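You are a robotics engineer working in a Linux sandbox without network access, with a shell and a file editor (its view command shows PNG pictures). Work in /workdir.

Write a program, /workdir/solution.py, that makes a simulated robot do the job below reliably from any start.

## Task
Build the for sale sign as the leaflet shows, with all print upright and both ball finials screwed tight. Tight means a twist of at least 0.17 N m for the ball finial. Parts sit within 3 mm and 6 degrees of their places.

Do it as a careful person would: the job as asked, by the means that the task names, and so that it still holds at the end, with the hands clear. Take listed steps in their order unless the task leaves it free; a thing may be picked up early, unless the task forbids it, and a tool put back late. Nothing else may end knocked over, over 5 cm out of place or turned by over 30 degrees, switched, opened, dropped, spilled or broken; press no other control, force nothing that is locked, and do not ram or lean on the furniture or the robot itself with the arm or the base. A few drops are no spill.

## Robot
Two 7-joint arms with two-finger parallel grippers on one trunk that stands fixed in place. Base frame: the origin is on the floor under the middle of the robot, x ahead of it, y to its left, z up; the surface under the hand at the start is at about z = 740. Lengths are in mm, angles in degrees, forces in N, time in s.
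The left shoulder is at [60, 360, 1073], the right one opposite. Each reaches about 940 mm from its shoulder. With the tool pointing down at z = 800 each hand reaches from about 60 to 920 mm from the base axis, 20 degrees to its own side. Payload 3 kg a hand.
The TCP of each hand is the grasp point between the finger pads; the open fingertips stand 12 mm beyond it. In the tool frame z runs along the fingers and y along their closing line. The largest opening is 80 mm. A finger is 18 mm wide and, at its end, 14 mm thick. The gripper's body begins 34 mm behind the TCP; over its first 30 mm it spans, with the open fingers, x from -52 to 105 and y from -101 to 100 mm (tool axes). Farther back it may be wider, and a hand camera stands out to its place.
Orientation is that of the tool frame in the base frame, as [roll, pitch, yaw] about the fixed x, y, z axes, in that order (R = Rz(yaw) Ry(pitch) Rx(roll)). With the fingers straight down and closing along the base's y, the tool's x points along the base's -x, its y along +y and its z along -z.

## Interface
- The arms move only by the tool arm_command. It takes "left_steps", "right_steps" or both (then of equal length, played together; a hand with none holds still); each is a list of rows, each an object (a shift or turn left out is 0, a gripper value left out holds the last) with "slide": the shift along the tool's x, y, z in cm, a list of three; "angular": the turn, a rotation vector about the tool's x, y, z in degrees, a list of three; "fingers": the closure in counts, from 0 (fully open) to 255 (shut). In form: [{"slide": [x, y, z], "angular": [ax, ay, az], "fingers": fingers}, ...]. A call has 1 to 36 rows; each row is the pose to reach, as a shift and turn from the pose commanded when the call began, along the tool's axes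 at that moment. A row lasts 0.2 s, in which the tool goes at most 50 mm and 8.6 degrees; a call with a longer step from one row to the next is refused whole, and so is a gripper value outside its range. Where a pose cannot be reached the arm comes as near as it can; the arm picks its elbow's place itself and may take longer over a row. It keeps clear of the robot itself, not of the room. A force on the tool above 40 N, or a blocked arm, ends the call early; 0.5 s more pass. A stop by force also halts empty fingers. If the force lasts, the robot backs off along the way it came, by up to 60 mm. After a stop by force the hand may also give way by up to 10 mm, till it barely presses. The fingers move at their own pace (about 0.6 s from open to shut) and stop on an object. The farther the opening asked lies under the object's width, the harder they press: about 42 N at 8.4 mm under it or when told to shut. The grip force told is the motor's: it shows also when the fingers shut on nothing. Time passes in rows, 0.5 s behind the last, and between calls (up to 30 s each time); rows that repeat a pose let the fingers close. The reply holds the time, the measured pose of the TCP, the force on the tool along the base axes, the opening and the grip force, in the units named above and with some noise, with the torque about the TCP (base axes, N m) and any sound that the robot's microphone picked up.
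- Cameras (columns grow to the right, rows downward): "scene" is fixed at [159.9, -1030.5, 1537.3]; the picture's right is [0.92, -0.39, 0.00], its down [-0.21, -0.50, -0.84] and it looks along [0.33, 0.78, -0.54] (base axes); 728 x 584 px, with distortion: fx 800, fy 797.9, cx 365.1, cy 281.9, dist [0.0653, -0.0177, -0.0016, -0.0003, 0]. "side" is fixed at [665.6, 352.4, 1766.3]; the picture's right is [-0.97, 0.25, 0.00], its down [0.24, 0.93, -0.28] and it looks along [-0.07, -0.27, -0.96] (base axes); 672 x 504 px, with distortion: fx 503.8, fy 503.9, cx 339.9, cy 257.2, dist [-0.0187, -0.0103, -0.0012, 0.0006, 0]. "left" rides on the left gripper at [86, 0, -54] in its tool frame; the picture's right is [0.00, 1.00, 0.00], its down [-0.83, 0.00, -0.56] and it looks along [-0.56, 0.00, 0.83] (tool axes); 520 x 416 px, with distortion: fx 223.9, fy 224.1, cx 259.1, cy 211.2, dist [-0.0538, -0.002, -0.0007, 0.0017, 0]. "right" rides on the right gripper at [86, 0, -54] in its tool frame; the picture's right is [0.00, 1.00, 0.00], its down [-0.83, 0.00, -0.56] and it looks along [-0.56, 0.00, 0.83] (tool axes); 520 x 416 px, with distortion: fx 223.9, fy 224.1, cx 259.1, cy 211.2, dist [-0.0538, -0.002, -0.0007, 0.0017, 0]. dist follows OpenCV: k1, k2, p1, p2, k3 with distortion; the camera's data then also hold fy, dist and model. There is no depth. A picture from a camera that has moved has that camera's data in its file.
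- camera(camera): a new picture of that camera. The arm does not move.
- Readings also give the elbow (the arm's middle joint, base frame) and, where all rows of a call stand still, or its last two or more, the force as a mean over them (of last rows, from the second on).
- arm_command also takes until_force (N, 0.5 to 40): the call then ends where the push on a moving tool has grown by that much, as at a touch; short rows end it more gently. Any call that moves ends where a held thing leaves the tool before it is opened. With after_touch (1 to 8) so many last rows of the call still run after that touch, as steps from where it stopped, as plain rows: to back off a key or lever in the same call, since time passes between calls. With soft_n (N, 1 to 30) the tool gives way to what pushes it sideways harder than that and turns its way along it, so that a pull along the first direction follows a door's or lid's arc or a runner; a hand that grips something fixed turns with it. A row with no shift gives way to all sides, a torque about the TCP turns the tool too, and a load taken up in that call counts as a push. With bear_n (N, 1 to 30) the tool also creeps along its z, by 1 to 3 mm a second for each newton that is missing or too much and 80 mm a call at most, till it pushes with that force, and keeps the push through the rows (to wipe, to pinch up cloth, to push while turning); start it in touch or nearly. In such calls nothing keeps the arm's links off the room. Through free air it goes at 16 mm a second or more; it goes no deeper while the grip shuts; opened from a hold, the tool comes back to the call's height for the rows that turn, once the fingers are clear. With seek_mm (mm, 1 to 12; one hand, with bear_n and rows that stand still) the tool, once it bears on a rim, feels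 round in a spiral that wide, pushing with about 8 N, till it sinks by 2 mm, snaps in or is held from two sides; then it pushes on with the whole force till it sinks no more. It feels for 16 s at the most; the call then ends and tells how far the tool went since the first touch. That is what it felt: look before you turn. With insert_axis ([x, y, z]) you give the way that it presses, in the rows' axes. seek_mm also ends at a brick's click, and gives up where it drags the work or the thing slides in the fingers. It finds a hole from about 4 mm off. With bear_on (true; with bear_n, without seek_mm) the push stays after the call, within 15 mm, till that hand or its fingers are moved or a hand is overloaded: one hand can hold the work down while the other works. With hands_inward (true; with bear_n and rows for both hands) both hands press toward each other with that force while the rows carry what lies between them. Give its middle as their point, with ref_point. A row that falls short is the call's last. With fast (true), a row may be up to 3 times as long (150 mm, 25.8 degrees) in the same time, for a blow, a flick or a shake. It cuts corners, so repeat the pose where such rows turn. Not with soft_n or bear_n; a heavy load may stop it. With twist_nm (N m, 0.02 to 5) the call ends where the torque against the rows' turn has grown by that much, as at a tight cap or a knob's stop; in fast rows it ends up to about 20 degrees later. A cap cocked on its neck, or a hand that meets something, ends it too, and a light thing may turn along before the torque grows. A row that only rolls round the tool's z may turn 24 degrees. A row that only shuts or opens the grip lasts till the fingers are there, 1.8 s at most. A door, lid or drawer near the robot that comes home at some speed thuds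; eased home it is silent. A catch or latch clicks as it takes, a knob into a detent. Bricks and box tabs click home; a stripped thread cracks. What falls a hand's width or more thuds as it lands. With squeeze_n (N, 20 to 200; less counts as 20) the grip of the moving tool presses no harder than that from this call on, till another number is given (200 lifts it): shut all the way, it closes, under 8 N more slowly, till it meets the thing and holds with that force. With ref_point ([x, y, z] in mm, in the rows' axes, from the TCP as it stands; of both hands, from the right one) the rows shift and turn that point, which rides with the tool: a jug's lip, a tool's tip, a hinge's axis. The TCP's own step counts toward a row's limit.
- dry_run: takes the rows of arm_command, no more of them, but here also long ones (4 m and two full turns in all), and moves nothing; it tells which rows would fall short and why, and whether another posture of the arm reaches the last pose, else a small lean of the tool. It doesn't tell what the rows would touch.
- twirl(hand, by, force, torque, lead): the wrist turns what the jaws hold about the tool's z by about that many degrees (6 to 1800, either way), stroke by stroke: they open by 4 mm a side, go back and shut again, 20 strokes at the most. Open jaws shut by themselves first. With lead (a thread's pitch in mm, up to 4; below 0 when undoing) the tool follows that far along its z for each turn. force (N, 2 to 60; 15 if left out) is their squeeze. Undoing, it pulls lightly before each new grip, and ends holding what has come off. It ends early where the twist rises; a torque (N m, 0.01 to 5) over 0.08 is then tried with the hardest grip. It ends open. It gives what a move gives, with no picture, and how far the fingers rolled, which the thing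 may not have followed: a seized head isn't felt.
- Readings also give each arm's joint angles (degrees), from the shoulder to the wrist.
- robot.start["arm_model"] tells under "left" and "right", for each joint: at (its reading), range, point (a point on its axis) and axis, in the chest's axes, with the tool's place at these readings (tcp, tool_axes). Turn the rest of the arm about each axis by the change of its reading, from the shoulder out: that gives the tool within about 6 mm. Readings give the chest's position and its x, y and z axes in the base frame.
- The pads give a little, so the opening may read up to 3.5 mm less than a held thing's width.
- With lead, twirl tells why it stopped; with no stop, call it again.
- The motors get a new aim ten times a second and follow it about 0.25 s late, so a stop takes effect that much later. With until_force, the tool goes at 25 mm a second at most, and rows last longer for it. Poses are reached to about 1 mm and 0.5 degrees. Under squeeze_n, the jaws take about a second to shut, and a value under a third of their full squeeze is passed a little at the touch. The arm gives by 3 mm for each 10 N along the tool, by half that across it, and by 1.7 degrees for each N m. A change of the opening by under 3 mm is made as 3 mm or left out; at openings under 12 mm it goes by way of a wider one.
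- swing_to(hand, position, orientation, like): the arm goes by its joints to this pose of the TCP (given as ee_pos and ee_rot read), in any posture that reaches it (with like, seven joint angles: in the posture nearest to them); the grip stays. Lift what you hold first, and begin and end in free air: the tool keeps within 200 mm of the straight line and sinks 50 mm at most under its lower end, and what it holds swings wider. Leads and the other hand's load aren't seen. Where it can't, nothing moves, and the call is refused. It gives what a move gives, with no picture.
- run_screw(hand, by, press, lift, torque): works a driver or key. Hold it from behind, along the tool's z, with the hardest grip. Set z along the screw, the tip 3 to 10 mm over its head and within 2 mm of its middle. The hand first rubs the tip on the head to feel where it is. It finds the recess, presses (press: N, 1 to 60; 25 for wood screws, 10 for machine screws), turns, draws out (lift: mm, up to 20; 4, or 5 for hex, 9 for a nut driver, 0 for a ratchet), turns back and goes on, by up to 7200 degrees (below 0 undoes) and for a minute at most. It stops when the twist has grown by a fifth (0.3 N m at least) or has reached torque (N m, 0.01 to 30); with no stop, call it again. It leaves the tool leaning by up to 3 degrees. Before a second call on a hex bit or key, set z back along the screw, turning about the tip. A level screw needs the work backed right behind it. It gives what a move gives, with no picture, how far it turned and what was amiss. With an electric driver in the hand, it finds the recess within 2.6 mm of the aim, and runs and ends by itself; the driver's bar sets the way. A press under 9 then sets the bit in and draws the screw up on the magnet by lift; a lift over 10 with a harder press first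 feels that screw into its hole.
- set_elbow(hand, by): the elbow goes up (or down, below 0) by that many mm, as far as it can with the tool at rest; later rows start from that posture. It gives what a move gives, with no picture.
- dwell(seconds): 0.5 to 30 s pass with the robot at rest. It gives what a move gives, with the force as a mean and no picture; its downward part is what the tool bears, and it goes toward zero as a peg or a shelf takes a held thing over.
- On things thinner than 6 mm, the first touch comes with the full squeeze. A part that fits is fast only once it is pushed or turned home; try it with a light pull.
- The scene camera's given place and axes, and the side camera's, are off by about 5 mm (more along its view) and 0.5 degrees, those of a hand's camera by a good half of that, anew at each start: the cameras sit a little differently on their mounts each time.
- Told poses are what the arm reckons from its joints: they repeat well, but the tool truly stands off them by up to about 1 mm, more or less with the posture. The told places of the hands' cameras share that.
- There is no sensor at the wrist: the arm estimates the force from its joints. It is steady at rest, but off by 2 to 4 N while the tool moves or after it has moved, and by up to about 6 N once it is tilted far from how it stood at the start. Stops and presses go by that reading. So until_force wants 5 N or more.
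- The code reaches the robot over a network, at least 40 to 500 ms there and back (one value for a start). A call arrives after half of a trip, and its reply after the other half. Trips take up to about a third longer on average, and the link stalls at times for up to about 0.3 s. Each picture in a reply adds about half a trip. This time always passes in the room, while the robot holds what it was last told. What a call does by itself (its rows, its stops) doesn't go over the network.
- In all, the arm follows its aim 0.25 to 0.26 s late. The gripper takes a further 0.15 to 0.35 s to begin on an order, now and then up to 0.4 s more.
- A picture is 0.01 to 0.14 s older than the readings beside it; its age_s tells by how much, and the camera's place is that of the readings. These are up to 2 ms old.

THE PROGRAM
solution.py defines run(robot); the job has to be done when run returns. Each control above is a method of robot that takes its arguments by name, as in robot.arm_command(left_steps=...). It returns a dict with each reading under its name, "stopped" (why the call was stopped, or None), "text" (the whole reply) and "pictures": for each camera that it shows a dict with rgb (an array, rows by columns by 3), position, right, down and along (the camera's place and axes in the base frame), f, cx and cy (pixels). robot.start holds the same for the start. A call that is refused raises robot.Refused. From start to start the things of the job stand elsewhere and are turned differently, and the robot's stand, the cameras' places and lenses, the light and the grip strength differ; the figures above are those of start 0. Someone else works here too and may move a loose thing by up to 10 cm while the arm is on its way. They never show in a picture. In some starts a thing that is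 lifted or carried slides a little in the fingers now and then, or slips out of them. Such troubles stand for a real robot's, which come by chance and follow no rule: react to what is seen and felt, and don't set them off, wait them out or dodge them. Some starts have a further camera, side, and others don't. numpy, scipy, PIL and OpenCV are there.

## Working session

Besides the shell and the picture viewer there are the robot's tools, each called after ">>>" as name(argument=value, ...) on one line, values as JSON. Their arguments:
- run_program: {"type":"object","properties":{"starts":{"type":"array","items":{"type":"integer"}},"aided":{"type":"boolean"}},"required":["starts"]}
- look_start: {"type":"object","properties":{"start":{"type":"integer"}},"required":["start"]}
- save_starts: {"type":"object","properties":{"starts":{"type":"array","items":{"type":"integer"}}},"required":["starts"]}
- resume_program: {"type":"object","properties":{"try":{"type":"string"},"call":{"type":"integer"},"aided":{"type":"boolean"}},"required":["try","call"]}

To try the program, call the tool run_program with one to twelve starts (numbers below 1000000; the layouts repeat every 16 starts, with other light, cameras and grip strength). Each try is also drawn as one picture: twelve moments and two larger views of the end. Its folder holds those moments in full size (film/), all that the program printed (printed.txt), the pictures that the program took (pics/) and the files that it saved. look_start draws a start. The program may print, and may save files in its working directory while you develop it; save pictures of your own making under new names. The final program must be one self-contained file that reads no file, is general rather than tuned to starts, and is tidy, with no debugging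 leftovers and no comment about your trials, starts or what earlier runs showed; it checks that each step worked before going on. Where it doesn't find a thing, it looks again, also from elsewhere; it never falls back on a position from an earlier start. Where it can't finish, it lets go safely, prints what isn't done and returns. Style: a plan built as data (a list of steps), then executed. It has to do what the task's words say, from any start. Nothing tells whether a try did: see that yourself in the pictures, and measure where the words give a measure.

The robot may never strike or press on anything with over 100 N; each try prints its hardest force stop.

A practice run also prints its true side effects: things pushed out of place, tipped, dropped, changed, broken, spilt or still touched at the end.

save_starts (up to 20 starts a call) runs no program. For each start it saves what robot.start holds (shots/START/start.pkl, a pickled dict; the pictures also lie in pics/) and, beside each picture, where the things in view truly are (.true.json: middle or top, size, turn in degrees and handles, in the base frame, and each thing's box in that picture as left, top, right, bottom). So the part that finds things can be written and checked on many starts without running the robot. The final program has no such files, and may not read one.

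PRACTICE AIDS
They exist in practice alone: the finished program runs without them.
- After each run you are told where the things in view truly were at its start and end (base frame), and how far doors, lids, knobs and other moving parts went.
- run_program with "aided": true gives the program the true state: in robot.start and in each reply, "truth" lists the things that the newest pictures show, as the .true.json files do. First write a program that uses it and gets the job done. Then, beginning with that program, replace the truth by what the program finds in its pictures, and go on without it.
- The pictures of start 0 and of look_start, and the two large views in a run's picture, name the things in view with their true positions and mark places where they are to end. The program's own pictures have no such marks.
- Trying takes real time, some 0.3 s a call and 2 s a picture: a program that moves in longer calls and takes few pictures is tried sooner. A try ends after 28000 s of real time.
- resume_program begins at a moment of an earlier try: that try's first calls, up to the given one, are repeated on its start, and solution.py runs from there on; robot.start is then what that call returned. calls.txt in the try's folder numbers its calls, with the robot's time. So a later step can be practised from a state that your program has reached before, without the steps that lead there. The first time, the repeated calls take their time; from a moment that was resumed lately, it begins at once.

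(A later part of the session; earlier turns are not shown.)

```bash
cd /workdir; sed -n 291,553p src/d_planner.py
```

```text
        gives, takes = middles @ giver.grip, middles @ taker.grip
        away = np.sign(self.chains[taker.side].shoulder[1])
        cost = sum(4 * np.maximum(tools[:, 2, 2], 0) ** 2 + 3 * sense * tools[:, 1, 2] + 2 - tools[:, 0, 2]
                   for tools, sense in ((gives, -away), (takes, away))) + 6
        index = np.argsort(cost)[:90]
        cost, postures, balls = cost[index] / 3, [], []
        for side, tools in ((giver.side, gives[index]), (taker.side, takes[index])):
            strain, joints = self.arm_room(side, tools, [tools @ pose((0, 0, -STAND_OFF))], self.obstacles(part))
            near = self.chains[side].solve(tools, joints)[0]
            cost += strain
            postures.append((near, joints))
            balls.append(link_balls(self.chains[side], near))
        (one, radii), (other, _) = balls
        cost[(np.linalg.norm(one[:, :, None] - other[:, None], axis=-1) - radii[:, None] - radii).min((1, 2)) < 40] = np.inf
        cost += 10 * sum(alike(gives[index], failed) for failed in self.shunned)
        best = cost.argmin()
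        if cost[best] == np.inf:
            return None
        at, give, take = (poses[index[best]] for poses in (middles, gives, takes))
        back = take @ pose((0, 0, -STAND_OFF))
        taker = taker._replace(reach=Reach(0.0, at, take, back, back, postures[1][1][best]))
        return Move(REGRIP_COST + cost[best] + taker.cost, "hand", Reach(0.0, at, give, give, give, postures[0][0][best]), taker)

    def handovers(self, part, starts, goal):
        """Starts with moves to the other hand, from which the goal is reached in as few handovers as can be."""
        turns, grips = part.kind.turns[::3 if part.kind.round else 2], grips_of(part.kind)
        ends = [end._replace(grip=spin @ end.grip) for end in self.choices(part, [goal], varied=True) for spin in turns]
        spare = [i for i in shortlist(27 * grips.bearing + grips.zone, grips.cost, 1) if grips.bearing[i] % 100 // 2 % 3 == 0]
        for _ in range(3):
            pairs = []
            for start in unlike(starts, 50):
                takers = [end for end in ends if end.side != start.side]
                extra = crowding(room_between(start, takers)) if takers else []
                pairs += [(start, taker) for taker in
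                          unlike([end._replace(cost=end.cost + more) for end, more in zip(takers, extra) if more < np.inf], 3)]
            pairs.sort(key=lambda pair: pair[0].cost + pair[1].cost)
            found = list(itertools.islice(((start, move) for start, taker in pairs[:60]
                                           if (move := self.meeting(part, start, taker))), 6))
            if found or not ends:
                return found
            feeders = []
            for side in self.chains:
                mids = [Choice(grips.cost[i], other_side(side), grips.tools[i], grips.width[i], None) for i in spare]
                rest = np.min([np.full(len(mids), np.inf)] + [end.cost + crowding(room_between(end, mids))
                                                              for end in unlike([e for e in ends if e.side == side], 12)], 0)
                feeders += [mid._replace(cost=mid.cost + REGRIP_COST + more) for mid, more in zip(mids, rest) if more < np.inf]
            ends = feeders
        return []

    def regrips(self, part, starts, goal):
        found = list(self.relays(part, starts, self, goal))
        return found if found and part.name == "finial" else found + self.handovers(part, starts, goal)

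    # ---- whole ways

    def route(self, part, goal):
        """The best grip with which to take a part that has to go to a goal; or None."""
        found = self.choices(part, [site_of(part), goal])
        if not found or cheapest(found).cost > REGRIP_COST + 10:
            starts = self.choices(part, [site_of(part)], varied=True)
            found += [start._replace(cost=start.cost + move.cost) for start, move in self.regrips(part, starts, goal)]
        return cheapest(found)

    def onward(self, part, held, goal):
        """The next move for a part that an arm holds; or None."""
        found = [Move(way.cost, "seat", way) for _, way in self.with_grips(part, [held], goal, -1.5)]
        if not found or found[0].cost > REGRIP_COST + 25:
            found += [move for _, move in self.regrips(part, [held], goal)]
        return cheapest(found)

    def put_away(self, part, held):
        """A move that lays a held part on the table in any way; or None."""
        rests = [turn("x", 90), turn("x", -90), turn("y", 90), turn("y", -90), np.eye(3), turn("x", 180)]
        return cheapest(Move(way.cost + (site.poses[0] @ part.kind.centre)[2, 3] - TABLE, "table", way)
                        for site in self.open_sites(part, rests) for _, way in self.with_grips(part, [held], site, -1.5))

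    def upright_reach(self, part, at, height):
        """Side and way for a hand that comes straight down on a part, with room to turn round its axis."""
        tools = at @ pose((0, 0, height), pointing(np.arange(0, 360, 15.0)))
        found = []
        for side, chain in self.chains.items():
            hovers = moved(tools, (0, 0, 45))
            strain, perches, joints = self.from_above(side, tools, hovers, self.obstacles(part))
            cost = strain + self.stretch(side, tools) + ((joints[:, 6] - (chain.low[6] + chain.high[6]) / 2) / 60) ** 2
            i = cost.argmin()
            found.append((side, Reach(cost[i], at, tools[i], hovers[i], perches[i], joints[i])))
        return min(found, key=lambda way: way[1].cost)

    # ---- places to look from

    def lookouts(self, side, points, distance, dip, blinds, busy=NO_BOXES, facing=None):
        """Ways for a hand to places from which its camera sees some points, the best first; each well apart from the others.

        It should look from about a distance and dip, and if asked along a line. blinds hide the view. busy: the other arm.
        """
        grid = itertools.product(range(0, 360, 15), (-25, -12, 0, 12, 25), range(0, 360, 45), (0.85, 1.0, 1.25, 1.55))
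        yaw, steeper, roll, farther = np.array(list(grid), float).T
        sights = pointing(yaw, 90 - dip - steeper)
        eyes = points.mean(0) - sights[..., 2] * distance * farther[:, None]
        rots = sights @ turn("z", roll) @ turn("y", 25)
        tools = pose(eyes - rots @ LENS, rots)
        cost = self.stretch(side, tools) + (steeper / 15) ** 2 + 6 * abs(farther - 0.95) + 2 * (1 + rots[:, 2, 2]) ** 2
        if facing is not None:
            cost += (np.degrees(np.arccos(abs(sights[..., 2] @ facing).clip(0, 1))) / 28) ** 2
        live = np.nonzero((cost < 20) & (rots[:, 2, 2] < 0.3))[0]
        hovers = tools.copy()
        hovers[:, 2, 3] = np.maximum(tools[:, 2, 3], TRANSIT - 50)
        obstacles = np.concatenate([self.obstacles(), busy])
        for part in (0.0, 0.35, 0.7, 1.0):
            on_the_way = tools[live] + part * (self.perches(side, hovers[live]) - tools[live])
            live = live[clearance(on_the_way[:, None] @ hand_boxes(80), obstacles, 30.0) > 28]
        cost[live] += 12 * hidden(eyes[live, None], points, blinds).mean(1)
        live = live[shortlist(yaw[live], cost[live], 25)]
        strain, perches, joints = self.from_above(side, tools[live], hovers[live], obstacles)
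        cost = cost[live] + strain + 10 * sum(alike(tools[live], failed) for failed in self.shunned)
        while cost.min(initial=np.inf) < 40:
            i = cost.argmin()
            yield Reach(cost[i], None, tools[live[i]], hovers[live[i]], perches[i], joints[i])
            cost[sights[live, :, 2] @ sights[live[i], :, 2] > np.cos(np.radians(40))] = np.inf

    # ---- looking ahead

    def ahead(self, at, count, left=None):
        """The table as it will be with the base at this pose, once the first steps of the plan are done."""
        later = Planner(self.chains, [copy.copy(thing) for thing in self.things], self.clutter, self.shunned)
        shift_along(later.things, later.base, at)
        for step in pending(self.things):
            if isinstance(step, Fit) and PLAN.index(step) < count:
                part = next(twin for thing, twin in zip(self.things, later.things)
                            if twin.name == step.part and not twin.fitted and thing is not left)
                part.pose, part.fitted, part.steps = at @ pose(step.seat), True, (step,)
        return later

    def sweep(self, goal):
        return np.array([between(self.base.pose, goal, part) for part in np.linspace(0, 1, 7)]) @ self.base.kind.boxes[0]

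    def outlook(self, part, at):
        """The table as it will be when a part has its turn, with the base at this pose, and the part's seat."""
        step = [step for step in pending(self.things) if isinstance(step, Fit) and step.part == part.name][-1]
        later = self.ahead(at, PLAN.index(step), part)
        return later, later.seat(step)

    def loose(self):
        return [thing for thing in self.things if thing.name in LOOSE and not thing.fitted and thing.pose is not None]

    def hemmed_in(self, at):
        """The loose parts that will be hard to get at when their turn comes, with the base at this pose."""
        laters = [(part, self.outlook(part, at)[0]) for part in self.loose()]
        return [part for part, later in laters if later.ease(later.things[self.things.index(part)]) > AWKWARD]

    def hauls(self, goal):
        """Ways for both hands, each on a rod, to slide the base to a pose; or None."""
        path = np.array([between(self.base.pose, goal, part) for part in np.linspace(0, 1, 4)])
        yaws, leans = np.array(list(itertools.product(range(0, 360, 15), (0, -20, -40, 20)))).T
        obstacles, pairs = self.obstacles(*self.sign()), []
        for rods in (RODS, RODS[::-1]):
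            found = []
            for (side, chain), x in zip(self.chains.items(), rods):
                tools = path[:, None] @ pose((x, 40, 160), pointing(yaws, leans))
                hovers = moved(tools[0], (0, 0, 60))
                cost, perches, joints = self.from_above(side, tools[0], hovers, obstacles)
                hands, postures = tools[:, :, None] @ hand_boxes(40), [joints]
                for tool, hand in zip(tools, hands):
                    now, strain = chain.solve(tool, postures[-1])
                    blocked = (clearance(hand, obstacles) < 5) | (abs(now - postures[-1]).max(1) > 50)
                    cost = np.where(blocked, np.inf, np.maximum(cost, strain + self.stretch(side, tool)))
                    postures.append(now)
                found.append([(Reach(cost[i] + abs(leans[i]) / 40, goal, tools[0, i], hovers[i], perches[i], joints[i]),
                               hands[0, i], link_balls(chain, np.array(postures)[:, i]))
                              for i in np.argsort(cost)[:30] if cost[i] < 15])
            pairs += itertools.product(*found)
        for (left, hand, (a, radii)), (right, other, (b, _)) in sorted(pairs, key=lambda pair: pair[0][0].cost + pair[1][0].cost):
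            links = np.linalg.norm(a[:, :, None] - b[:, None], axis=-1) - radii[:, None] - radii
            if links.min() > 50 and clearance(hand[None], other, 50.0)[0] > 40:
                return dict(zip(self.chains, (left, right)))
        return None


class Siting:
    """Finds the nearest place for the base at which the arms reach every seat."""

    def __init__(self, planner):
        self.planner = planner
        self.loose = planner.loose()
        fixed = [thing for thing in planner.things if thing not in self.loose]
        self.fixed = Planner(planner.chains, fixed, planner.clutter).obstacles(*planner.sign())[1:]
        self.bare = planner.ahead(planner.base.pose, 0)
        for thing, twin in zip(planner.things, self.bare.things):
            twin.pose = twin.pose if thing in fixed else None
        self.tries = {count: self.worth_trying(count) for count, step in enumerate(PLAN) if isinstance(step, Fit)}
        self.tests = [functools.partial(self.seating, count) for count in range(len(PLAN))]
        for part in self.loose:
            if self.bare.ease(part) > AWKWARD:
                self.tests.append(functools.partial(self.taking, part, self.worth_taking(part)))

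    def worth_trying(self, count):
        """Arms and grips for a step; the cost of each includes that of getting the part into the grip."""
        step, now = PLAN[count], self.planner
        later = now.ahead(now.base.pose, count)
        part = later.spare(step.part)[0]
        sign, grips = Planner(now.chains, later.sign()), grips_of(part.kind)
        index = shortlist(grips.bearing, grips.cost + sign.hand_room(part, grips, sign.seat(step))[0].min(1), 1)
        price = 12.0 if part.holder and step.part != "strip" else 0.0
        regripped = [Choice(grips.cost[i] + price, side, grips.tools[i], grips.width[i], None)
                     for side in now.chains for i in index]
        direct = later.choices(part, [site_of(part)]) if price else []
        return [[choice._replace(cost=choice.cost - choice.reach.cost) for choice in direct], regripped]

    def worth_taking(self, part):
        """Choices and sites with which a loose part could be taken if the base and the posts were gone."""
        free = self.bare.ahead(moved(self.bare.base.pose, (0, 0, -500)), 2)
        return [(free.choices(part, [site], grips), site, price)
                for grips, site, price in ((grips_of(part.kind), site_of(part), 0.0), (*askew(part), 5.0))]

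    def taking(self, part, tries, at):
        """The cost of taking a hemmed-in part before or after the posts are up."""
        laters = [self.bare.ahead(at, count) for count in (0, 2)]
        return min([100.0] + [price + way.cost for later in laters for choices, site, price in tries
                              for _, way in later.with_grips(part, choices, site)])

    def seating(self, count, at):
        """The cost of a step of the plan."""
        step, later = PLAN[count], self.bare.ahead(at, count)
        if isinstance(step, Screw):
            return 2 * later.upright_reach(None, at @ pose(step.seat), 21)[1].cost
        part, cost = later.spare(step.part)[0], np.inf
        for choices in self.tries[count]:
            if choices and cost > 8 + cheapest(choices).cost:
                cost = min([cost] + [choice.cost + way.cost for choice, way in later.with_grips(part, choices, later.seat(step))])
        return cost

    def burden(self, at, limit):
        """How awkward the job is with the base at a pose; inf from the limit on."""
        total = 0.0
        for index, test in enumerate(self.tests):
            total += max(0.0, test(at) - 8)
            if total >= limit:
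                self.tests.insert(0, self.tests.pop(index))
                return np.inf
        return total

    def best(self):
        """The pose for the base."""
        start = self.planner.base.pose
        best, least = start, min(self.burden(start, 200.0), 200.0)
        moves = np.array(list(itertools.product(range(-240, 61, 30), range(-180, 181, 30), range(-90, 91, 15))), float)
        parts = np.linspace(0, 1, 7)[1:, None, None] * moves
        shifts = start[:3, 3] + parts * (1, 1, 0)
        paths = pose(shifts, turn("z", parts[..., 2]) @ start[:3, :3]).swapaxes(0, 1)
        sweeps = paths @ self.planner.base.kind.boxes[0]
        price = 35 + np.hypot(moves[:, 0], moves[:, 1]) / 15 + abs(moves[:, 2]) / 6
        for part in self.loose:
            price += 10 * (clearance(sweeps, part.boxes(), 20.0) < 15)
        price[clearance(sweeps, self.fixed, 15.0) < 12] = np.inf
        for index in np.argsort(price)[:500]:
            if price[index] >= least:
                break
            cost = price[index] + self.burden(paths[index, -1], least - price[index])
            if cost < least and self.planner.hauls(paths[index, -1]):
                best, least = paths[index, -1], cost
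        return best
```

```bash
cd /workdir; cat src/e_views.py src/f_finding.py
```

```text
# ---------------------------------------------------------------- pictures

PALM = box((-15, 13), (-104, 104), (-70, -34))
TABLE_SPOTS = np.array(list(itertools.product(range(330, 900, 8), range(-560, 560, 8), [TABLE])))

# A colour is a range in each of four tones. These are logarithms, measured against the table top.
Colour = namedtuple("Colour", "red blue light cool", defaults=[(-9, 9)] * 4)
COLOURS = {
    "foreign": Colour(red=(0.06, 9)),
    "wood": Colour(red=(0.05, 0.21), blue=(-0.3, -0.06), light=(-1.2, 9)),
    "black": Colour(red=(-0.28, -0.03), blue=(0.12, 0.4), light=(-9, -0.55)),
    "grey": Colour(red=(-0.22, 0.0), blue=(0.03, 0.38), light=(-1.2, 0.25), cool=(0.2, 9)),
    "white": Colour(red=(-0.22, 0.0), blue=(0.02, 0.38), light=(-0.5, 9), cool=(0.13, 9)),
    "navy": Colour(red=(-0.4, 0.02), blue=(0.36, 9), light=(-9, 0)),
    "red": Colour(red=(0.36, 9), blue=(-0.2, 0.3)),
    "green": Colour(red=(-9, -0.2), blue=(-0.4, 0.08)),
    "teal": Colour(red=(-9, -0.32), blue=(0.1, 0.5)),
    "yellow": Colour(red=(-0.05, 0.16), blue=(-9, -0.4)),
    "gold": Colour(red=(0.02, 0.26), blue=(-1.1, -0.33), light=(-1.4, 9)),
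    "orange": Colour(red=(0.22, 0.55), blue=(-9, -0.22)),
}
SOFTNESS = Colour(0.05, 0.05, 0.2, 0.06)


class View:
    """A picture of a hand camera. `mounts` holds how each camera truly sits on its hand.

    The arms' own boxes, `blinds`, are left out. Colours are measured against the table top
    between the `known` things, or, where too little of it is seen, against `table_tone`.
    """

    def __init__(self, picture, side, mounts, blinds, known=NO_BOXES, table_tone=None):
        self.side, self.mounts, self.fix = side, mounts, np.eye(4)
        left, _, right = np.linalg.svd(np.array([picture[key] for key in ("right", "down", "along")]).T)
        self.told = pose(picture["position"], left @ right)
        self.focal = np.array([picture["f"], picture.get("fy", picture["f"])])
        self.centre = np.array([picture["cx"], picture["cy"]])
        self.lens = np.array(picture.get("dist", np.zeros(5)), float)
        self.rgb = cv2.GaussianBlur(picture["rgb"].astype(np.float32), (0, 0), 0.6)
        self.free = 1 - cv2.dilate(self.cover(blinds), np.ones((7, 7)))
        red, green, blue = np.moveaxis(np.log(self.rgb + 8), -1, 0)
        tones = np.dstack([red - green, blue - green, (red + green + blue) / 3, blue - red])
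        spots = self.project(TABLE_SPOTS)
        spots = spots[self.sees(spots) & (self.sample(self.cover(known), spots) == 0)]
        self.table_tone = np.median(self.sample(tones, spots), 0) if len(spots) > 150 or table_tone is None else table_tone
        self.tones = tones - self.table_tone
        self.light = np.ascontiguousarray(self.tones[..., 2])
        self.tones[..., 1] -= 0.2 * self.light.clip(0, 0.35)
        self.tones[..., 3] -= 0.25 * self.light.clip(-0.3, 0.35)
        self.maps = {}

    def camera(self):
        return self.fix @ self.told @ self.mounts[self.side]

    def eye(self):
        return self.camera()[:3, 3]

    def rays(self, step):
        """The lines of sight of every step-th pixel."""
        rows, columns = np.mgrid[step // 2:self.rgb.shape[0]:step, step // 2:self.rgb.shape[1]:step]
        bent = (np.dstack([columns, rows]) - self.centre) / self.focal
        straight = cv2.undistortPoints(bent.reshape(-1, 1, 2), np.eye(3), self.lens).reshape(bent.shape)
        return unit(np.dstack([straight, np.ones(rows.shape)])) @ self.camera()[:3, :3].T

    def project(self, points):
        """Pixels of points, also well outside the picture."""
        local = (points - self.eye()) @ self.camera()[:3, :3]
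        x, y = np.moveaxis(local[..., :2] / np.maximum(local[..., 2:], 1e-3), -1, 0)
        k1, k2, p1, p2, k3 = self.lens
        r2 = np.minimum(x * x + y * y, 3.0)
        gain = 1 + r2 * (k1 + r2 * (k2 + r2 * k3))
        near = r2 < 3
        bent = np.stack([x * gain + near * (2 * p1 * x * y + p2 * (r2 + 2 * x * x)),
                         y * gain + near * (2 * p2 * x * y + p1 * (r2 + 2 * y * y))], -1)
        return np.clip(bent * self.focal + self.centre, -5000, 5000)

    def sample(self, image, pixels, smooth=cv2.INTER_LINEAR):
        """Values of an image at pixels; 0 outside of it."""
        rows = pixels.reshape(-1, 2).astype(np.float32)
        rows = np.pad(rows, ((0, -len(rows) % 512 or 512), (0, 0))).reshape(-1, 512, 2)
        values = cv2.remap(image, rows, None, smooth).reshape(-1, *image.shape[2:])
        return values[:pixels.size // 2].reshape(pixels.shape[:-1] + image.shape[2:])

    def sees(self, pixels):
        return self.sample(self.free, pixels, cv2.INTER_NEAREST) > 0

    def colour(self, name):
        """How much each pixel is of a colour, from 0 to 1."""
        if name not in self.maps:
            low, high = np.array(COLOURS[name], np.float32).T
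            inside = np.minimum(self.tones - low, high - self.tones) / np.float32(SOFTNESS)
            self.maps[name] = (inside.min(-1) / 2 + 0.5).clip(0, 1)
        return self.maps[name]

    def cover(self, boxes):
        """The pixels that boxes take up."""
        mask = np.zeros(self.rgb.shape[:2], np.uint8)
        for one in boxes:
            corners = carry(one, CORNERS)
            points = corners[:, None] + np.linspace(0, 0.5, 5)[:, None, None, None] * (corners - corners[:, None])
            points = points[(points - self.eye()) @ self.camera()[:3, 2] > 5]
            if len(points):
                cv2.fillConvexPoly(mask, cv2.convexHull(self.project(points).round().astype(np.int32)), 1)
        return mask


# ---------------------------------------------------------------- fitting shapes to pictures

MOUNT_PLAY = np.array([2.5, 2.5, 5, 0.35, 0.35, 0.35])      # by how much a camera may sit off its told pose


def twisted(twist, pivot):
    """The motion of a shift and a turn (six numbers) about a pivot pose."""
    return pivot @ pose(twist[:3], spun(twist[3:])) @ inv(pivot)


# Body: a kind of thing at a pose, with the boxes that may hide it.
Body = namedtuple("Body", "kind pose blinds")


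class Outline:
    """Points along the contour of a thing and the rims of its holes, as far as one view shows them."""

    def __init__(self, view, kind, at, blinds, focus=None):
        self.view, self.colour = view, kind.colour
        local_eye = carry(inv(at), view.eye())
        loops = []
        for solid in kind.solids:
            rays = solid - local_eye
            axes = np.linalg.svd(unit(rays), full_matrices=False)[2]
            loops.append(solid[cv2.convexHull(np.float32(rays @ axes[1:].T / (rays @ axes[:1].T)), returnPoints=False)[:, 0]])
        loops += [mark for mark in kind.marks if unit(local_eye - mark.mean(0))[2] > 0.35]
        starts, ends = np.vstack(loops), np.vstack([np.roll(loop, -1, 0) for loop in loops])
        loop = np.repeat(np.arange(len(loops)), [len(loop) for loop in loops])
        length = np.linalg.norm(view.project(carry(at, ends)) - view.project(carry(at, starts)), axis=1)
        number = np.clip(length / 2.5, 1, 80).astype(int)
        edge = np.repeat(np.arange(len(number)), number)
        along = (np.concatenate([np.arange(n) for n in number]) + 0.5) / number[edge]
        own = starts[edge] + along[:, None] * (ends - starts)[edge]
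        points, loop = carry(at, own), loop[edge]
        pixels = view.project(points)
        normals = unit(view.project(carry(at, own + 0.5 * unit(ends - starts)[edge])) - pixels)[:, ::-1] * (1, -1)
        inward = view.project(carry(at, own + 0.02 * (np.array([one.mean(0) for one in loops])[loop] - own))) - pixels
        normals *= -np.sign((normals * inward).sum(1))[:, None]
        keep = view.sees(pixels + 3 * normals) & view.sees(pixels - 3 * normals) & ~hidden(view.eye(), points, blinds)
        for index in range(len(kind.solids)):
            hull = pixels[loop == index].astype(np.float32)
            for i in np.nonzero(keep & (loop != index) & (loop < len(kind.solids)))[0]:
                keep[i] = cv2.pointPolygonTest(hull, tuple(pixels[i]), True) < -1
        self.points, self.pixels, self.normals, self.edge = (values[keep] for values in (points, pixels, normals, edge))
        self.contour = loop[keep] < len(kind.solids)
        self.weight = np.minimum(length / number / 2.5, 1)[self.edge]
        if focus is not None:
            self.weight *= 0.1 + 0.9 / (1 + (distances(self.points, focus).min(-1) / 40) ** 2)

    def across(self, image, offsets):
        return self.view.sample(image, self.pixels[:, None] + offsets[:, None] * self.normals[:, None])

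    def contrast(self, offsets):
        """How much more the picture is of the thing's colour within an edge so far out than beyond it."""
        tint, light = self.view.colour(self.colour), self.view.light
        within, beyond = self.across(tint, offsets - 1.2), self.across(tint, offsets + 2.6)
        rim = (3 * (self.across(light, offsets + 1.5) - self.across(light, offsets - 1.5))).clip(-1, 1)
        return np.where(self.contour[:, None], within - beyond + within * beyond * abs(rim) / 2, rim)

    def edges(self, reach):
        """How far out the picture's edges lie, and how clear they are."""
        offsets = np.arange(-reach - 0.5, reach + 0.6, 0.5)
        slope = np.linalg.norm(self.across(self.view.rgb, offsets + 0.5) - self.across(self.view.rgb, offsets - 0.5), axis=2)
        near = (abs(np.subtract.outer(*[np.arange(len(slope))] * 2)) < 3) & np.equal.outer(self.edge, self.edge)
        slope, gate = (near @ values / near.sum(1, keepdims=True) for values in (slope, 0.25 + self.contrast(offsets).clip(0)))
        peak = (slope[:, 1:-1] >= slope[:, :-2]) & (slope[:, 1:-1] > slope[:, 2:])
        merit = peak * (slope ** 0.5 * gate * np.exp(-(offsets / reach) ** 2))[:, 1:-1]
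        rows, best = np.arange(len(slope)), merit.argmax(1) + 1
        before, top, after = (slope[rows, best + i] for i in (-1, 0, 1))
        found = offsets[best] + (0.25 * (after - before) / np.maximum(2 * top - before - after, 1e-6)).clip(-0.3, 0.3)
        return found, peak.any(1) * self.weight * np.minimum(top / 20, 1) * np.minimum(gate[rows, best], 1)

    def shifts(self, motions):
        """How far out the points move in the picture with each of some small motions."""
        return np.array([((self.view.project(carry(motion, self.points)) - self.pixels) * self.normals).sum(1)
                         for motion in motions]).T


class Match:
    """The pose of one body, or of several as a whole, fitted to pictures.

    play: by how much it may be off along and about the axes of a pivot (level and through its middle, if not given).
    focus: boxes near which its edges count the most.
    """

    def __init__(self, bodies, views, play, pivot=None, focus=None):
        self.bodies, self.views, self.focus = bodies, views, focus
        self.pose, self.motion, self.agreement = bodies[0].pose, np.eye(4), 0.0
        self.pivot = pose((self.pose @ bodies[0].kind.centre)[:3, 3]) if pivot is None else pivot
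        self.play = np.diag(play).astype(float)

    def outlines(self):
        outlines = (Outline(view, kind, self.motion @ at, blinds, self.focus)
                    for view in self.views for kind, at, blinds in self.bodies)
        return [outline for outline in outlines if outline.weight.sum() > 3]

    def shifts(self, outline):
        return 50 * outline.shifts([twisted(twist / 50, self.pivot) for twist in self.play])

    def move(self, amounts):
        motion = twisted(amounts @ self.play, self.pivot)
        self.pose, self.motion = motion @ self.pose, motion @ self.motion
        self.pivot = moved(self.pivot, carry(motion, self.pivot[:3, 3]) - self.pivot[:3, 3])

    def slide(self, span=1.0, axes=(0, 1, 5)):
        """Tries poses all over the play of some axes and takes the one at which the colours agree best."""
        outlines, offsets = self.outlines(), np.arange(-24, 24.1, 0.5)
        grid = np.linspace(-span, span, 13 if len(axes) > 2 else 25)
        trials = np.array(list(itertools.product(*(grid if k in axes else [0] for k in range(6)))), np.float32)
        score = -0.5 * np.linalg.norm(trials, axis=1)
        for outline in outlines:
            index = (trials @ np.float32(2 * self.shifts(outline).T) + 48.5).astype(int).clip(0, 96)
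            score += outline.contrast(offsets)[np.arange(index.shape[1]), index] @ outline.weight
        self.move(trials[score.argmax()])
        return self

    def alone(self, outline):
        """How far out the edges lie if the thing is fitted to this one view by itself, and how surely."""
        own = Match([self.bodies[0]._replace(pose=self.pose)], [outline.view], (16, 16, 0, 0, 0, 4)).slide().slide(0.3).snap()
        return outline.shifts([own.motion])[:, 0], outline.weight * max(own.score(), 0) * own.agreement ** 4

    def snap(self, mounts=None):
        """Draws the outline onto the edges in the pictures. Given the cameras' mounts, it fits these along."""
        done = np.zeros(19)
        columns = {"right": slice(6, 12), "left": slice(12, 18)} if mounts else {}
        for reach in (10.0, 4.0, 3.0, 2.0, 2.0, 2.0) if mounts else (3.0, 2.0, 2.0):
            rows, offsets, weights = [np.zeros((0, 19))], [[]], [[]]
            for outline in self.outlines():
                row = np.zeros((len(outline.points), 19))
                row[:, :6], row[:, -1] = self.shifts(outline), 0.15 * outline.contour
                if mounts:
                    nudges = [twisted(-twist / 10, outline.view.camera()) for twist in np.diag(MOUNT_PLAY)]
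                    row[:, columns[outline.view.side]] = 10 * outline.shifts(nudges)
                offset, weight = self.alone(outline) if reach > 4 else outline.edges(reach)
                rows, offsets, weights = rows + [row], offsets + [offset], weights + [weight]
            rows, offsets, weights = (np.concatenate(values) for values in (rows, offsets, weights))
            for side, column in columns.items():
                done[column] = np.r_[mounts[side][:3, 3], rotvec(mounts[side][:3, :3])] / MOUNT_PLAY
            step = np.zeros(19)
            for scale in max(reach / 2, 1) * np.array([1.5, 1.0, 0.6, 0.4, 0.4]):
                trust = weights / (1 + ((offsets - rows @ step) / scale) ** 2)
                step = np.linalg.solve(rows.T @ (trust[:, None] * rows) + np.eye(19), rows.T @ (trust * offsets) - done)
            done[:6] += step[:6]
            self.move(step[:6])
            for side, column in columns.items():
                mounts[side] = mounts[side] @ twisted(step[column] * MOUNT_PLAY, np.eye(4))
        self.agreement = (weights * (abs(offsets - rows @ step) < 0.8)).sum() / max(weights.sum(), 1)
        return self

    def score(self):
        """How well the pictures show the thing at this pose: about 0 if it is not there, up to 1."""
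        outlines = self.outlines()
        total = sum(outline.contrast(np.zeros(1))[:, 0] @ outline.weight for outline in outlines)
        return total / (sum(outline.weight.sum() for outline in outlines) + 3)


# ---------------------------------------------------------------- searching the table

CELL = 3.0
WORK_AREA = np.array([(325.0, -640.0), (1080.0, 530.0)])
SEEN = 0.15             # the least score at which a thing counts as seen


def floor_plan(views, colour, height, known):
    """How much each cell of a level plane is of a colour, in the mean of the views. Known things are left out."""
    x, y = np.meshgrid(*(np.arange(low, high, CELL) for low, high in WORK_AREA.T), indexing="ij")
    cells = np.dstack([x, y, np.full(x.shape, height)])
    total, weight = np.zeros(x.shape), np.full(x.shape, 0.2)
    for view in views:
        pixels = view.project(cells)
        clear = view.sample(view.free & (1 - cv2.dilate(view.cover(known), np.ones((3, 3)))), pixels, cv2.INTER_NEAREST)
        clear = clear * np.minimum(400 / np.linalg.norm(cells - view.eye(), axis=-1), 1.3) ** 3
        total += clear * view.sample(view.colour(colour), pixels)
        weight += clear
    return cells, np.float32(total / weight)


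def search(kind, rest, views, known):
    """The likeliest poses of a thing that rests so, anywhere and turned any way: matches, the best first."""
    low, high = bounds(rest @ kind.boxes[0])
    height = min(carry(rest, np.vstack(kind.solids))[:, 2].mean() + 0.15 * (high - low)[2], high[2])
    height = low[2] if kind is KINDS["leaflet"] else height
    cells, plan = floor_plan(views, kind.colour, height, known)
    half = (high - low)[:2] / 2
    span = np.arange(-int(np.hypot(*half) / CELL) - 6, int(np.hypot(*half) / CELL) + 7) * CELL
    yaws, responses = np.arange(0, 180, 7.5 if half.max() > 30 else 22.5), []
    for yaw in yaws:
        beyond = abs(np.dstack(np.meshgrid(span, span, indexing="ij")) @ turn("z", yaw)[:2, :2]) - half
        within = beyond.max(-1) < 1
        flanks = [(abs(beyond[..., k] - 11) < 5) & (beyond[..., 1 - k] < 5) for k in (0, 1)]
        template = within / within.sum() - sum(flank / flank.sum() for flank in flanks) / 2
        responses.append(cv2.filter2D(plan ** 1.5, -1, template, borderType=cv2.BORDER_REPLICATE))
    best, found = np.max(responses, 0), []
    for _ in range(4):
        i, j = np.unravel_index(best.argmax(), best.shape)
        if best[i, j] < 0.1:
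            break
        best[np.linalg.norm(cells - cells[i, j], axis=-1) < max(25, 0.7 * half.max())] = 0
        yaw = yaws[np.argmax([response[i, j] for response in responses])]
        for flip in (0,) if len(kind.turns) > 1 and rest[2, 2] > 0.9 else (0, 180):
            at = flat(*cells[i, j, :2], 0, yaw + flip) @ moved(rest, -(low + high) / 2 * (1, 1, 0))
            leeway = max(12, half.max() / 5)
            match = Match([Body(kind, at, known)], views, (leeway, leeway, 0, 0, 0, np.clip(900 / half.max(), 8, 25)))
            found.append(match.slide().slide(0.7).slide(0.25).snap())
    return sorted(found, key=lambda match: -match.score())


def clutter_in(views, known):
    """Boxes round the other things that lie on the table, band by band."""
    cells, plan = floor_plan(views, "foreign", TABLE + 25, known)
    solid = ndimage.binary_opening(plan > 0.8, iterations=3)
    boxes = []
    for first in range(0, len(solid), 20):
        band = solid[first:first + 20]
        labels, count = ndimage.label(ndimage.binary_closing(np.pad(band.any(0), 9), iterations=8)[9:-9])
        for label in range(1, count + 1):
            x, y, _ = cells[first:first + 20][band & (labels == label)].T
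            boxes.append(box((x.min() - 4, x.max() + 4), (y.min() - 4, y.max() + 4), (TABLE, TABLE + 45)))
    return np.array(boxes).reshape(-1, 4, 4)


# ---------------------------------------------------------------- finding a part that may lie any way

HUNTING_GROUND = np.stack(np.meshgrid(range(270, 1080, 6), range(-700, 640, 6), TABLE + np.array([3, 12, 26, 45, 75, 120, 175]),
                                      indexing="ij"), -1)
BOX_TURNS = Rotation.create_group("O").as_matrix().round()


class Clues:
    """What one view says for and against a lost part's being at some points."""

    def __init__(self, view, kind, known):
        self.view = view
        owners = [None] + [thing for thing in known for _ in thing.kind.boxes]
        depths = crossings(view.eye(), view.rays(3), np.concatenate([TABLE_TOP[None]] + [thing.boxes() for thing in known]))
        self.depth, nearest = (cv2.resize(np.float32(values), view.free.shape[::-1], interpolation=cv2.INTER_NEAREST)
                               for values in (depths.min(-1).clip(0, 9999), depths.argmin(-1)))
        explained = np.zeros(view.free.shape, np.float32)
        for index, thing in enumerate(owners[1:], 1):
            plain = thing.name in ("base", "rack", "stand")
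            cover = cv2.dilate(np.float32(nearest == index), np.ones((5, 5)))
            explained = np.maximum(explained, cover * (view.colour(thing.kind.colour) if plain else 1))
        tint = cv2.morphologyEx(cv2.blur(view.colour(kind.colour), (2, 2)), cv2.MORPH_CLOSE, np.ones((5, 5)))
        self.gain = np.float32((tint * (1 - explained) - (1 - tint)) * view.free)
        self.depth *= view.free

    def at(self, points):
        """How much speaks for each point, from -1 to 1, and how much that counts."""
        pixels, far = self.view.project(points), np.linalg.norm(points - self.view.eye(), axis=-1)
        shown = far < self.view.sample(self.depth, pixels, cv2.INTER_NEAREST) + 4
        return self.view.sample(self.gain, pixels), shown * np.minimum(350 / far, 1.6) ** 2


def likely_spots(clues, kind, count=4):
    """The points at which most speaks for a lost part."""
    total, weight = 0.0, 0.3
    for clue in clues:
        gain, counts = clue.at(HUNTING_GROUND)
        total, weight = total + counts * gain.clip(-0.4), weight + counts
    spread = np.clip(np.sort(kind.size)[1] / 14, 1, 3)
    heat = ndimage.gaussian_filter((total / weight).clip(0) ** 2, (spread, spread, 0))
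    for _ in range(count):
        spot = HUNTING_GROUND.reshape(-1, 3)[heat.argmax()]
        if heat.max() > 0.003:
            yield spot
        heat[np.linalg.norm((HUNTING_GROUND - spot)[..., :2], axis=-1) < 25 + kind.size.max() / 2] = 0


@functools.lru_cache(None)
def skin(kind):
    """Points all over a kind's box, from its middle, and the patches that they stand for as vectors along the normal."""
    points, patches = [], []
    for k, sense in itertools.product(range(3), (-1, 1)):
        cuts = np.clip(kind.size // 7, 1, 10).astype(int)
        lines = [[sense / 2] if i == k else (np.arange(cuts[i]) + 0.5) / cuts[i] - 0.5 for i in range(3)]
        face = np.array(list(itertools.product(*lines))) * kind.size
        points.append(face * (0.8, 0.8, 1) if kind.round else face)
        patches.append(np.tile(sense * np.eye(3)[k] * np.prod(kind.size) / kind.size[k] / len(face), (len(face), 1)))
    return np.vstack(points), np.vstack(patches)


def swarm(clues, kind, spot, guesses=()):
    """The pose near a spot at which a part covers most of its colour, found by trial and refinement; and how well."""
    chance, (points, patches) = np.random.default_rng(0), skin(kind)
    clues = sorted(clues, key=lambda clue: -clue.at(spot + 10 * CORNERS)[1].sum())[:7]

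    def merits(rots, places):
        merit, most = 0.0, 1e-3
        for clue in clues:
            area = np.maximum(np.einsum("nij,ni->nj", rots, unit(clue.view.eye() - places)) @ patches.T, 0)
            n, k = np.nonzero(area)
            gain, counts = clue.at(np.einsum("nij,nj->ni", rots[n], points[k]) + places[n])
            merit += np.bincount(n, area[n, k] * counts * gain, len(rots))
            most += area.sum(1) * np.minimum(350 / np.linalg.norm(clue.view.eye() - places, axis=1), 1.6) ** 2
        return merit, merit / most
    rests = turn("z", chance.uniform(0, 360, 1600)) @ BOX_TURNS[chance.integers(24, size=1600)]
    rots = np.concatenate([rests, Rotation.random(1200, random_state=0).as_matrix()])
    places = spot + chance.normal(0, 4 + kind.size.max() / 10, (len(rots), 3)) * (1, 1, 0.4)
    for guess in guesses:
        rots, places = np.r_[rots, [guess[:3, :3]] * 5], np.r_[places, [(guess @ kind.centre)[:3, 3]] * 5]
    for stride in 0.78 ** np.arange(14):
        places[:, 2] = np.maximum(places[:, 2], TABLE + abs(rots[:, 2]) @ kind.size / 2 - 1)
        merit, share = merits(rots, places)
        best = np.argsort(-merit)[:int(10 + 70 * stride)]
        found = pose(places[best[0]], rots[best[0]]) @ inv(kind.centre), share[best[0]]
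        parents = np.resize(best, 600)
        noise = stride * chance.uniform(0.2, 1, (600, 1)) * chance.normal(size=(600, 6)) * (np.arange(600) >= len(best))[:, None]
        places = places[parents] + 14 * noise[:, :3]
        rots = rots[parents] @ spun(noise[:, 3:] * np.minimum(1500 / (kind.size.sum() - kind.size), 40))
    return found


def print_agreement(kind, at, views, blinds):
    """How well the bands of ink on a part show where they should, if it has this pose."""
    total = 0.0
    for face, sense, view in itertools.product({ink.face for ink in kind.ink}, (1, -1), views):
        k = "xyz".index(face)
        across, along = {"x": (1, 2), "y": (0, 2), "z": (0, 1)}[face]
        low, high = bounds(kind.boxes[0])
        lines = [[high[i] if sense > 0 else low[i]] if i == k else np.arange(low[i] + 1.5, high[i] - 1.4) for i in range(3)]
        own = np.stack(np.meshgrid(*lines), -1).reshape(-1, 3)
        points = carry(at, own)
        sight = view.eye() - points.mean(0)
        facing = sense * unit(sight) @ at[:3, k]
        shown = view.sees(view.project(points)) & ~hidden(view.eye(), points + 2 * sense * at[:3, k], blinds)
        if facing > 0.3 and shown.mean() > 0.3 and (face, sense) != ("z", -1):
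            shade = sum(ink.shade * (abs(own[:, across]) < ink.length / 2) * (own[:, along] > ink.low) * (own[:, along] < ink.high)
                        for ink in kind.ink if ink.face == face)
            shade = 0.6 * (shade[shown] - shade[shown].mean())
            seen = view.sample(view.light, view.project(points[shown]))
            total += facing * (250 / np.linalg.norm(sight)) ** 2 * shade @ (seen - shade / 2) / len(own)
    return total
```

```bash
cd /workdir; cat src/f_scene.py src/g_arm.py
```

```text
# ---------------------------------------------------------------- what is where

FREE_PLAY = (4, 4, 4, 5, 5, 5)


def misfit(kind, at, seat):
    """How far a part's middle is from where it is when seated, and by what angle it is turned."""
    return min((apart(at @ kind.centre, seat @ spin @ kind.centre) for spin in kind.turns), key=lambda off: off[1])


class Scene:
    """What is known about the things on the table."""

    def __init__(self):
        self.things = [Thing(name, fitted=True) for name in ("base", "rod", "rod")]
        self.things += [Thing(name) for name in ["rack", "stand", "leaflet"] + [s.part for s in PLAN if isinstance(s, Fit)]]
        for thing in self.named(*KEPT):
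            thing.holder = self.named(KEPT[thing.name][0])[0]
        self.base = self.things[0]
        self.mounts = {"left": np.eye(4), "right": np.eye(4)}

    def named(self, *names):
        return [thing for name in names for thing in self.things if thing.name == name]

    def known(self, *but):
        return [thing for thing in self.things if thing.pose is not None and thing not in but]

    def boxes(self, *but):
        return np.concatenate([NO_BOXES] + [thing.boxes() for thing in self.known(*but)])

    def body(self, thing, at=None):
        return Body(thing.kind, thing.pose if at is None else at, self.boxes(thing))

    def match(self, thing, views, play, at=None, pivot=None):
        return Match([self.body(thing, at)], views, play, pivot)

    def parts(self):
        """The known parts, but for those that are built in for good."""
        return [thing for thing in self.known() if any(thing.name == step.part for step in PLAN)
                and not (thing.steps and self.covered(thing))]

    def group(self, holder):
        """The base, the rack or the stand, and all that it holds."""
        return [holder] + [thing for thing in self.known(holder) if thing.holder is holder or thing.fitted and holder.fitted]

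    # ---- at the start

    def find(self, thing, views):
        """Looks for a thing that rests on the table in its usual way, and for all that it holds."""
        contents = [other for other in self.things if other.holder is thing]
        rot = {"finial": turn("y", 90), "leaflet": turn("x", LEAFLET_LEAN)}.get(thing.name, np.eye(3))
        for match in search(thing.kind, thing.kind.resting(rot), views, self.boxes()):
            if match.score() > SEEN and clearance((match.pose @ thing.kind.boxes[:1])[None], self.boxes())[0] > -5:
                thing.pose = match.pose
                if sum(self.find_kept(one, views) - SEEN for one in contents) >= 0:
                    return
                for one in thing, *contents:
                    one.pose = None

    def find_kept(self, thing, views):
        """Puts a thing in that free place of its holder at which it is seen best; returns how well."""
        holder, foot = thing.holder, KEPT[thing.name][1]
        taken = [other.pose[:2, 3] for other in self.group(holder)[1:]]
        places = [holder.pose @ pose((x, y, foot)) for x, y in PLACES[holder.name]]
        places = [at for at in places if all(np.linalg.norm(at[:2, 3] - other) > 20 for other in taken)]
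        scores = [self.match(thing, views, (2, 2, 0, 0, 0, 0), at).slide(axes=(0, 1)).score() for at in places]
        thing.pose = places[np.argmax(scores)]
        return max(scores)

    def survey(self, views, *names):
        """Looks for those of the named things that have not been found yet; returns what is still missing."""
        for thing in self.named(*names):
            if thing.pose is None:
                self.find(thing, views)
        return [thing.name for thing in self.named(*names) if thing.pose is None]

    def calibrate(self, views):
        """Fits the base and the cameras' mounts to the views together; tells whether they all agree."""
        self.mounts.update(left=np.eye(4), right=np.eye(4))
        match = self.match(self.base, views, (20, 20, 0, 0, 0, 20)).snap(self.mounts)
        self.base.pose = match.pose
        for rod, x in zip(self.named("rod"), RODS):
            rod.pose = match.pose @ pose((x, 40, 16))
        return match.agreement > 0.85

    # ---- later on

    def follow(self, holder, views):
        """Finds the base, the rack or the stand again, with all that it holds; tells whether that worked."""
        group, last, guesses = self.group(holder), holder.pose, [holder.pose]
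        for everywhere in (False, True):
            if everywhere:
                found = search(holder.kind, holder.kind.resting(np.eye(3)), views, self.boxes(*group))
                guesses = [match.pose @ spin for match in found for spin in holder.kind.turns]
            matches = []
            for guess in guesses:
                shift_along(self.things, holder, guess)
                matches.append(Match([self.body(thing) for thing in group], views, (12, 12, 0, 0, 0, 6)).slide().slide(0.25).snap())
            best = max(matches, key=Match.score, default=None)
            log('   follow',holder.name,best and (round(best.score(),2),round(best.agreement,2),best.motion[:2,3]))  #DEV
            if best and best.score() > SEEN and best.agreement > 0.6:
                shift_along(self.things, holder, best.pose)
                return True
        shift_along(self.things, holder, last)
        return False

    def shows(self, thing, views):
        """Whether the views show a thing where it is known to be."""
        return self.match(thing, views, (3, 3, 0, 0, 0, 2)).slide().score() > SEEN

    def covered(self, part):
        """Whether a fitted part is screwed on or lies under a later one."""
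        later = [thing.boxes() for thing in self.known(part) if thing.steps and PLAN.index(thing.steps[0]) > PLAN.index(part.steps[0])]
        return len(part.steps) > 1 or clearance(moved(part.boxes(), 6 * UP)[None], np.concatenate([NO_BOXES, *later]))[0] < -1

    def anchor(self, view, focus):
        """Corrects a view's camera so that it agrees with the sign, most of all near some boxes; tells whether it does."""
        view.fix = np.eye(4)
        match = Match([self.body(thing) for thing in self.group(self.base)], [view], (2.5, 2.5, 2.5, 0.3, 0.3, 0.3),
                      pose(focus[0, :3, 3], view.camera()[:3, :3]), focus).slide(1.5, (0, 1)).snap()
        shift = carry(match.motion, focus[0, :3, 3]) - focus[0, :3, 3]
        log('   anchor',view.side,shift,'s',round(match.score(),2),round(match.agreement,2))  #DEV
        view.fix = inv(match.motion)
        return np.linalg.norm(shift) < 5 and match.score() > SEEN / 2

    def sighted(self, part, views, tool):
        """How a hand that comes for a part has to shift sideways and turn; None if the part is not as it was known."""
        pivot = flat(*part.middle(), np.degrees(np.arctan2(-tool[0, 1], tool[1, 1])))
        twist = 0 if part.kind.round and abs(part.pose[2, 2]) > 0.9 else min(6, 200 / part.kind.size.max())
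        near = self.match(part, views, (0, 3, 0, 0, 0, twist), pivot=pivot).slide(1.3, (1, 5)).snap()
        others = [part.pose] + [pivot @ flat(0, 0, 0, 180) @ inv(pivot) @ part.pose] * (part.name == "finial")
        rival = max(self.match(part, views, (14, 14, 0, 0, 0, 2 * twist), at, pivot).slide().snap().score() for at in others)
        log('   sighted',(inv(pivot)@near.motion@pivot)[:2,3],round(yaw_of(near.motion),1),'s',round(near.score(),2),round(near.agreement,2),'rival',round(rival,2))  #DEV
        return near.motion if near.score() > max(SEEN, 0.7 * rival) else None

    def in_hand(self, part, views, tool):
        """The best match for a held part, which may have slid or turned between the fingers."""
        def fitted(angle):
            at = twisted(np.array([0, 0, 0, 0, angle, 0]), tool) @ part.pose
            match = self.match(part, views, (6, 1.5, 6, 0.5, 6, 0.5), at, tool)
            return match.slide(1.6, (0, 2, 4)).slide(1.6, (1,)).slide(0.4, (0, 2, 4)).snap()
        match = fitted(0)
        if match.score() < 2 * SEEN or match.agreement < 0.7:
            match = max([match] + [fitted(angle) for angle in (-15, 15, -30, 30, -50, 50, -70, 70)], key=Match.score)
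        return match

    def closely(self, part, views, at):
        """The best match for a part near a pose, free to shift and turn in every way."""
        match = self.match(part, views, FREE_PLAY, at, at @ part.kind.centre)
        return match.slide(2, (0, 2, 4)).slide(1, (1, 3, 5)).slide(0.5, (0, 1, 2)).snap()

    def seated(self, part, views, seat):
        """Whether the views show a part in a seat."""
        match = self.closely(part, views, seat)
        off, angle = misfit(part.kind, match.pose, seat)
        angle = np.degrees(np.arccos(match.pose[2, 2].clip(-1, 1))) if part.kind.round else angle
        log('   seated',part.name,(inv(seat@part.kind.centre)@match.pose@part.kind.centre)[:3,3],round(angle,1),'s',round(match.score(),2),round(match.agreement,2))  #DEV
        return match.score() > SEEN and off < 2.4 and angle < 5

    def traces(self, part, views, last):
        """Rough poses at which a lost part may be, the likeliest first."""
        clues = [Clues(view, part.kind, self.known(part)) for view in views]
        spots = [*likely_spots(clues, part.kind), (last @ part.kind.centre)[:3, 3]]
        found = sorted((swarm(clues, part.kind, spot, [last]) for spot in spots), key=lambda trace: -trace[1])
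        log('   traces',part.name,[((at@part.kind.centre)[:3,3],round(float(share),2)) for at,share in found])  #DEV
        return [at for at, share in found if share > 0.08]

    def identify(self, part, views, rough):
        """The pose of a part as close views show it, the right way round; or None."""
        kind, blinds = part.kind, self.boxes(part)
        clues = [Clues(view, kind, self.known(part)) for view in views]
        rough, share = swarm(clues, kind, (rough @ kind.centre)[:3, 3], [rough])
        spins = [spin for spin in BOX_TURNS if abs(abs(spin) @ kind.size - kind.size).max() < 11]
        shapes = {tuple(abs(spin) @ kind.size) + (spin[2, 2] * (part.name == "finial"),): spin for spin in spins}
        matches = [self.closely(part, views, rough @ kind.centre @ pose(rot=spin) @ inv(kind.centre)) for spin in shapes.values()]
        match = max(matches, key=lambda match: match.score() * match.agreement)
        log('   identify',part.name,round(float(share),2),[(round(m.score(),2),round(m.agreement,2)) for m in matches])  #DEV
        if share < 0.1 or match.score() < SEEN:
            return None
        spins = [np.eye(3)] + [spin for spin in spins if abs(abs(spin) @ kind.size - kind.size).max() < 5]
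        ways = [match.pose @ kind.centre @ pose(rot=spin) @ inv(kind.centre) for spin in spins]
        log('   print',[round(float(print_agreement(kind,at,views,blinds))*1000) for at in ways])  #DEV
        return self.settled(part, views, max(ways, key=lambda at: print_agreement(kind, at, views, blinds)))

    def settled(self, part, views, at):
        """A measured pose, made exact if the part rests plainly on the table or on top of the base or a holder."""
        kind = part.kind
        if kind.round and abs(at[2, 2]) < 0.7:
            at = at @ pose(rot=turn("z", np.degrees(np.arctan2(at[2, 1], at[2, 0]))))
        k = abs(at[2, :3]).argmax()
        up = at[:3, k] * np.sign(at[2, k])
        level = spun(np.degrees(np.cross(up, UP))) @ at[:3, :3]
        x, y, z = (at @ kind.centre)[:3, 3]
        for height in (0, 20, 24, 28):
            rest = kind.resting(level, x, y, TABLE + height)
            off = abs(carry(rest @ kind.boxes[0], CORNERS) - carry(at @ kind.boxes[0], CORNERS))[:, 2].max()
            if off < (3.5 if height == 0 else 1.9):
                return self.match(part, views, (2, 2, 0, 0, 0, 3), rest).snap().pose
        return at


# ---------------------------------------------------------------- the arms

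def counts(opening):
    return int(round(255 * (1 - opening / 80)))


def line(start, end, step=40.0):
    """Poses from start to end, no more than step apart."""
    length, angle = apart(start, end)
    rows = int(max(length / step, angle / min(8, step))) + 1
    return [between(start, end, row / rows) for row in range(1, rows + 1)]


class Arm:
    """One arm with its last readings. `aim` is the pose that it was told to hold."""

    def __init__(self, robot, side):
        self.robot, self.side, self.chain = robot, side, Chain(robot.start, side)
        self.width = None       # of the part in its fingers
        self.note(robot.start)

    def note(self, reply, path=None):
        """Takes in the reply to a move along a path; tells whether the hand got to its end."""
        rot = Rotation.from_euler("xyz", reply[self.side + "_ee_rot"], degrees=True)
        self.at, self.stopped = pose(reply[self.side + "_ee_pos"], rot.as_matrix()), reply["stopped"]
        self.joints, self.opening = np.array(reply[self.side + "_joint angles"]), reply[self.side + "_opening"]
        arrived = bool(path) and not self.stopped and max(apart(path[-1], self.at)) < 4
        if path and "on the row's line" in reply["text"]:
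            passed = np.array([at for a, b in zip([self.aim] + path, path) for at in [a] + line(a, b, 0.2)])
            self.aim = passed[np.linalg.norm(passed[:, :3, 3] - self.at[:3, 3], axis=1).argmin()]
        else:
            self.aim = path[-1] if arrived else self.at
        if self.width and ("left the tool" in reply["text"] or not self.pinches(self.width)):
            self.width = None
            raise Trouble(f"the part has slipped out of the {self.side} hand")
        return arrived

    def pinches(self, width):
        return max(width - 3.6, 1.5) < self.opening < width + 2

    def rows(self, path, opening=None):
        fingers = {} if opening is None else {"fingers": counts(opening)}
        return [{"slide": (step[:3, 3] / 10).tolist(), "angular": rotvec(step[:3, :3]).tolist(), **fingers}
                for step in inv(self.aim) @ np.array(path)]

    def follow(self, path, opening=None, **options):
        """Moves along the poses; tells whether it got to the last."""
        return all(self.note(self.robot.arm_command(**{self.side + "_steps": self.rows(piece, opening)}, **options), piece)
                   for piece in (path[first:first + 36] for first in range(0, len(path), 36)))

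    def go(self, target, step=40.0, **options):
        return self.follow(line(self.aim, target, step), **options)

    def lift(self, height, step=40.0, **options):
        return self.go(moved(self.aim, height * UP), step, **options)

    def ease_to(self, target):
        """Goes to a pose among the things, gently enough to stop at a touch."""
        if not self.go(target, until_force=14):
            raise Trouble(f"the {self.side} hand is stopped on its way")

    def land(self, target, run_up=6.0):
        """Comes down on a pose exactly, allowing for what the arm stands off its aim on such a way."""
        aim = target
        for _ in range(3):
            above = moved(aim, run_up * UP)
            if not self.follow(line(self.aim, above, 5) + line(above, aim, 2), until_force=8):
                return
            error = target @ inv(self.at)
            if np.linalg.norm((target - self.at)[:2, 3]) < 0.3 and apart(target, self.at)[1] < 0.2:
                return
            aim = error @ aim

    def seek(self):
        """Feels round for a hole under the held part."""
        rows = self.rows([self.aim] * 2)
        self.note(self.robot.arm_command(**{self.side + "_steps": rows}, bear_n=8, seek_mm=2.5,
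                                         insert_axis=(-self.aim[2, :3]).tolist()))

    def grip(self, opening):
        self.width = None
        self.follow([self.aim], opening)

    def swing(self, target, joints=None, splits=2):
        """Goes to a pose high above the table by the joints, if need be in several stages."""
        joints = self.chain.solve(target[None])[0][0] if joints is None else joints
        angles = Rotation.from_matrix(target[:3, :3]).as_euler("xyz", degrees=True)
        try:
            return self.note(self.robot.swing_to(hand=self.side, position=target[:3, 3].tolist(),
                                                 orientation=angles.tolist(), like=joints.tolist()), [target])
        except self.robot.Refused:
            half = (self.joints + joints) / 2
            stage = self.chain.frames(half)[3]
            stage[2, 3] = max(stage[2, 3], TRANSIT)
            return splits > 0 and self.swing(stage, half, splits - 1) and self.swing(target, joints, splits - 1)

    def hand(self):
        return self.at @ hand_boxes(self.opening)

    def boxes(self):
        return np.concatenate([self.hand(), link_boxes(self.chain, self.joints)])

    def own(self, x, y, z):
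        """A place on this arm's side of the table."""
        return x, y * np.sign(self.chain.shoulder[1]), z


def together(arms, paths, opening=None, **options):
    """Moves both arms at once along paths of equal length; tells whether they got to the ends."""
    reply = arms[0].robot.arm_command(**{arm.side + "_steps": arm.rows(path, opening) for arm, path in zip(arms, paths)}, **options)
    return all([arm.note(reply, path) for arm, path in zip(arms, paths)])
```

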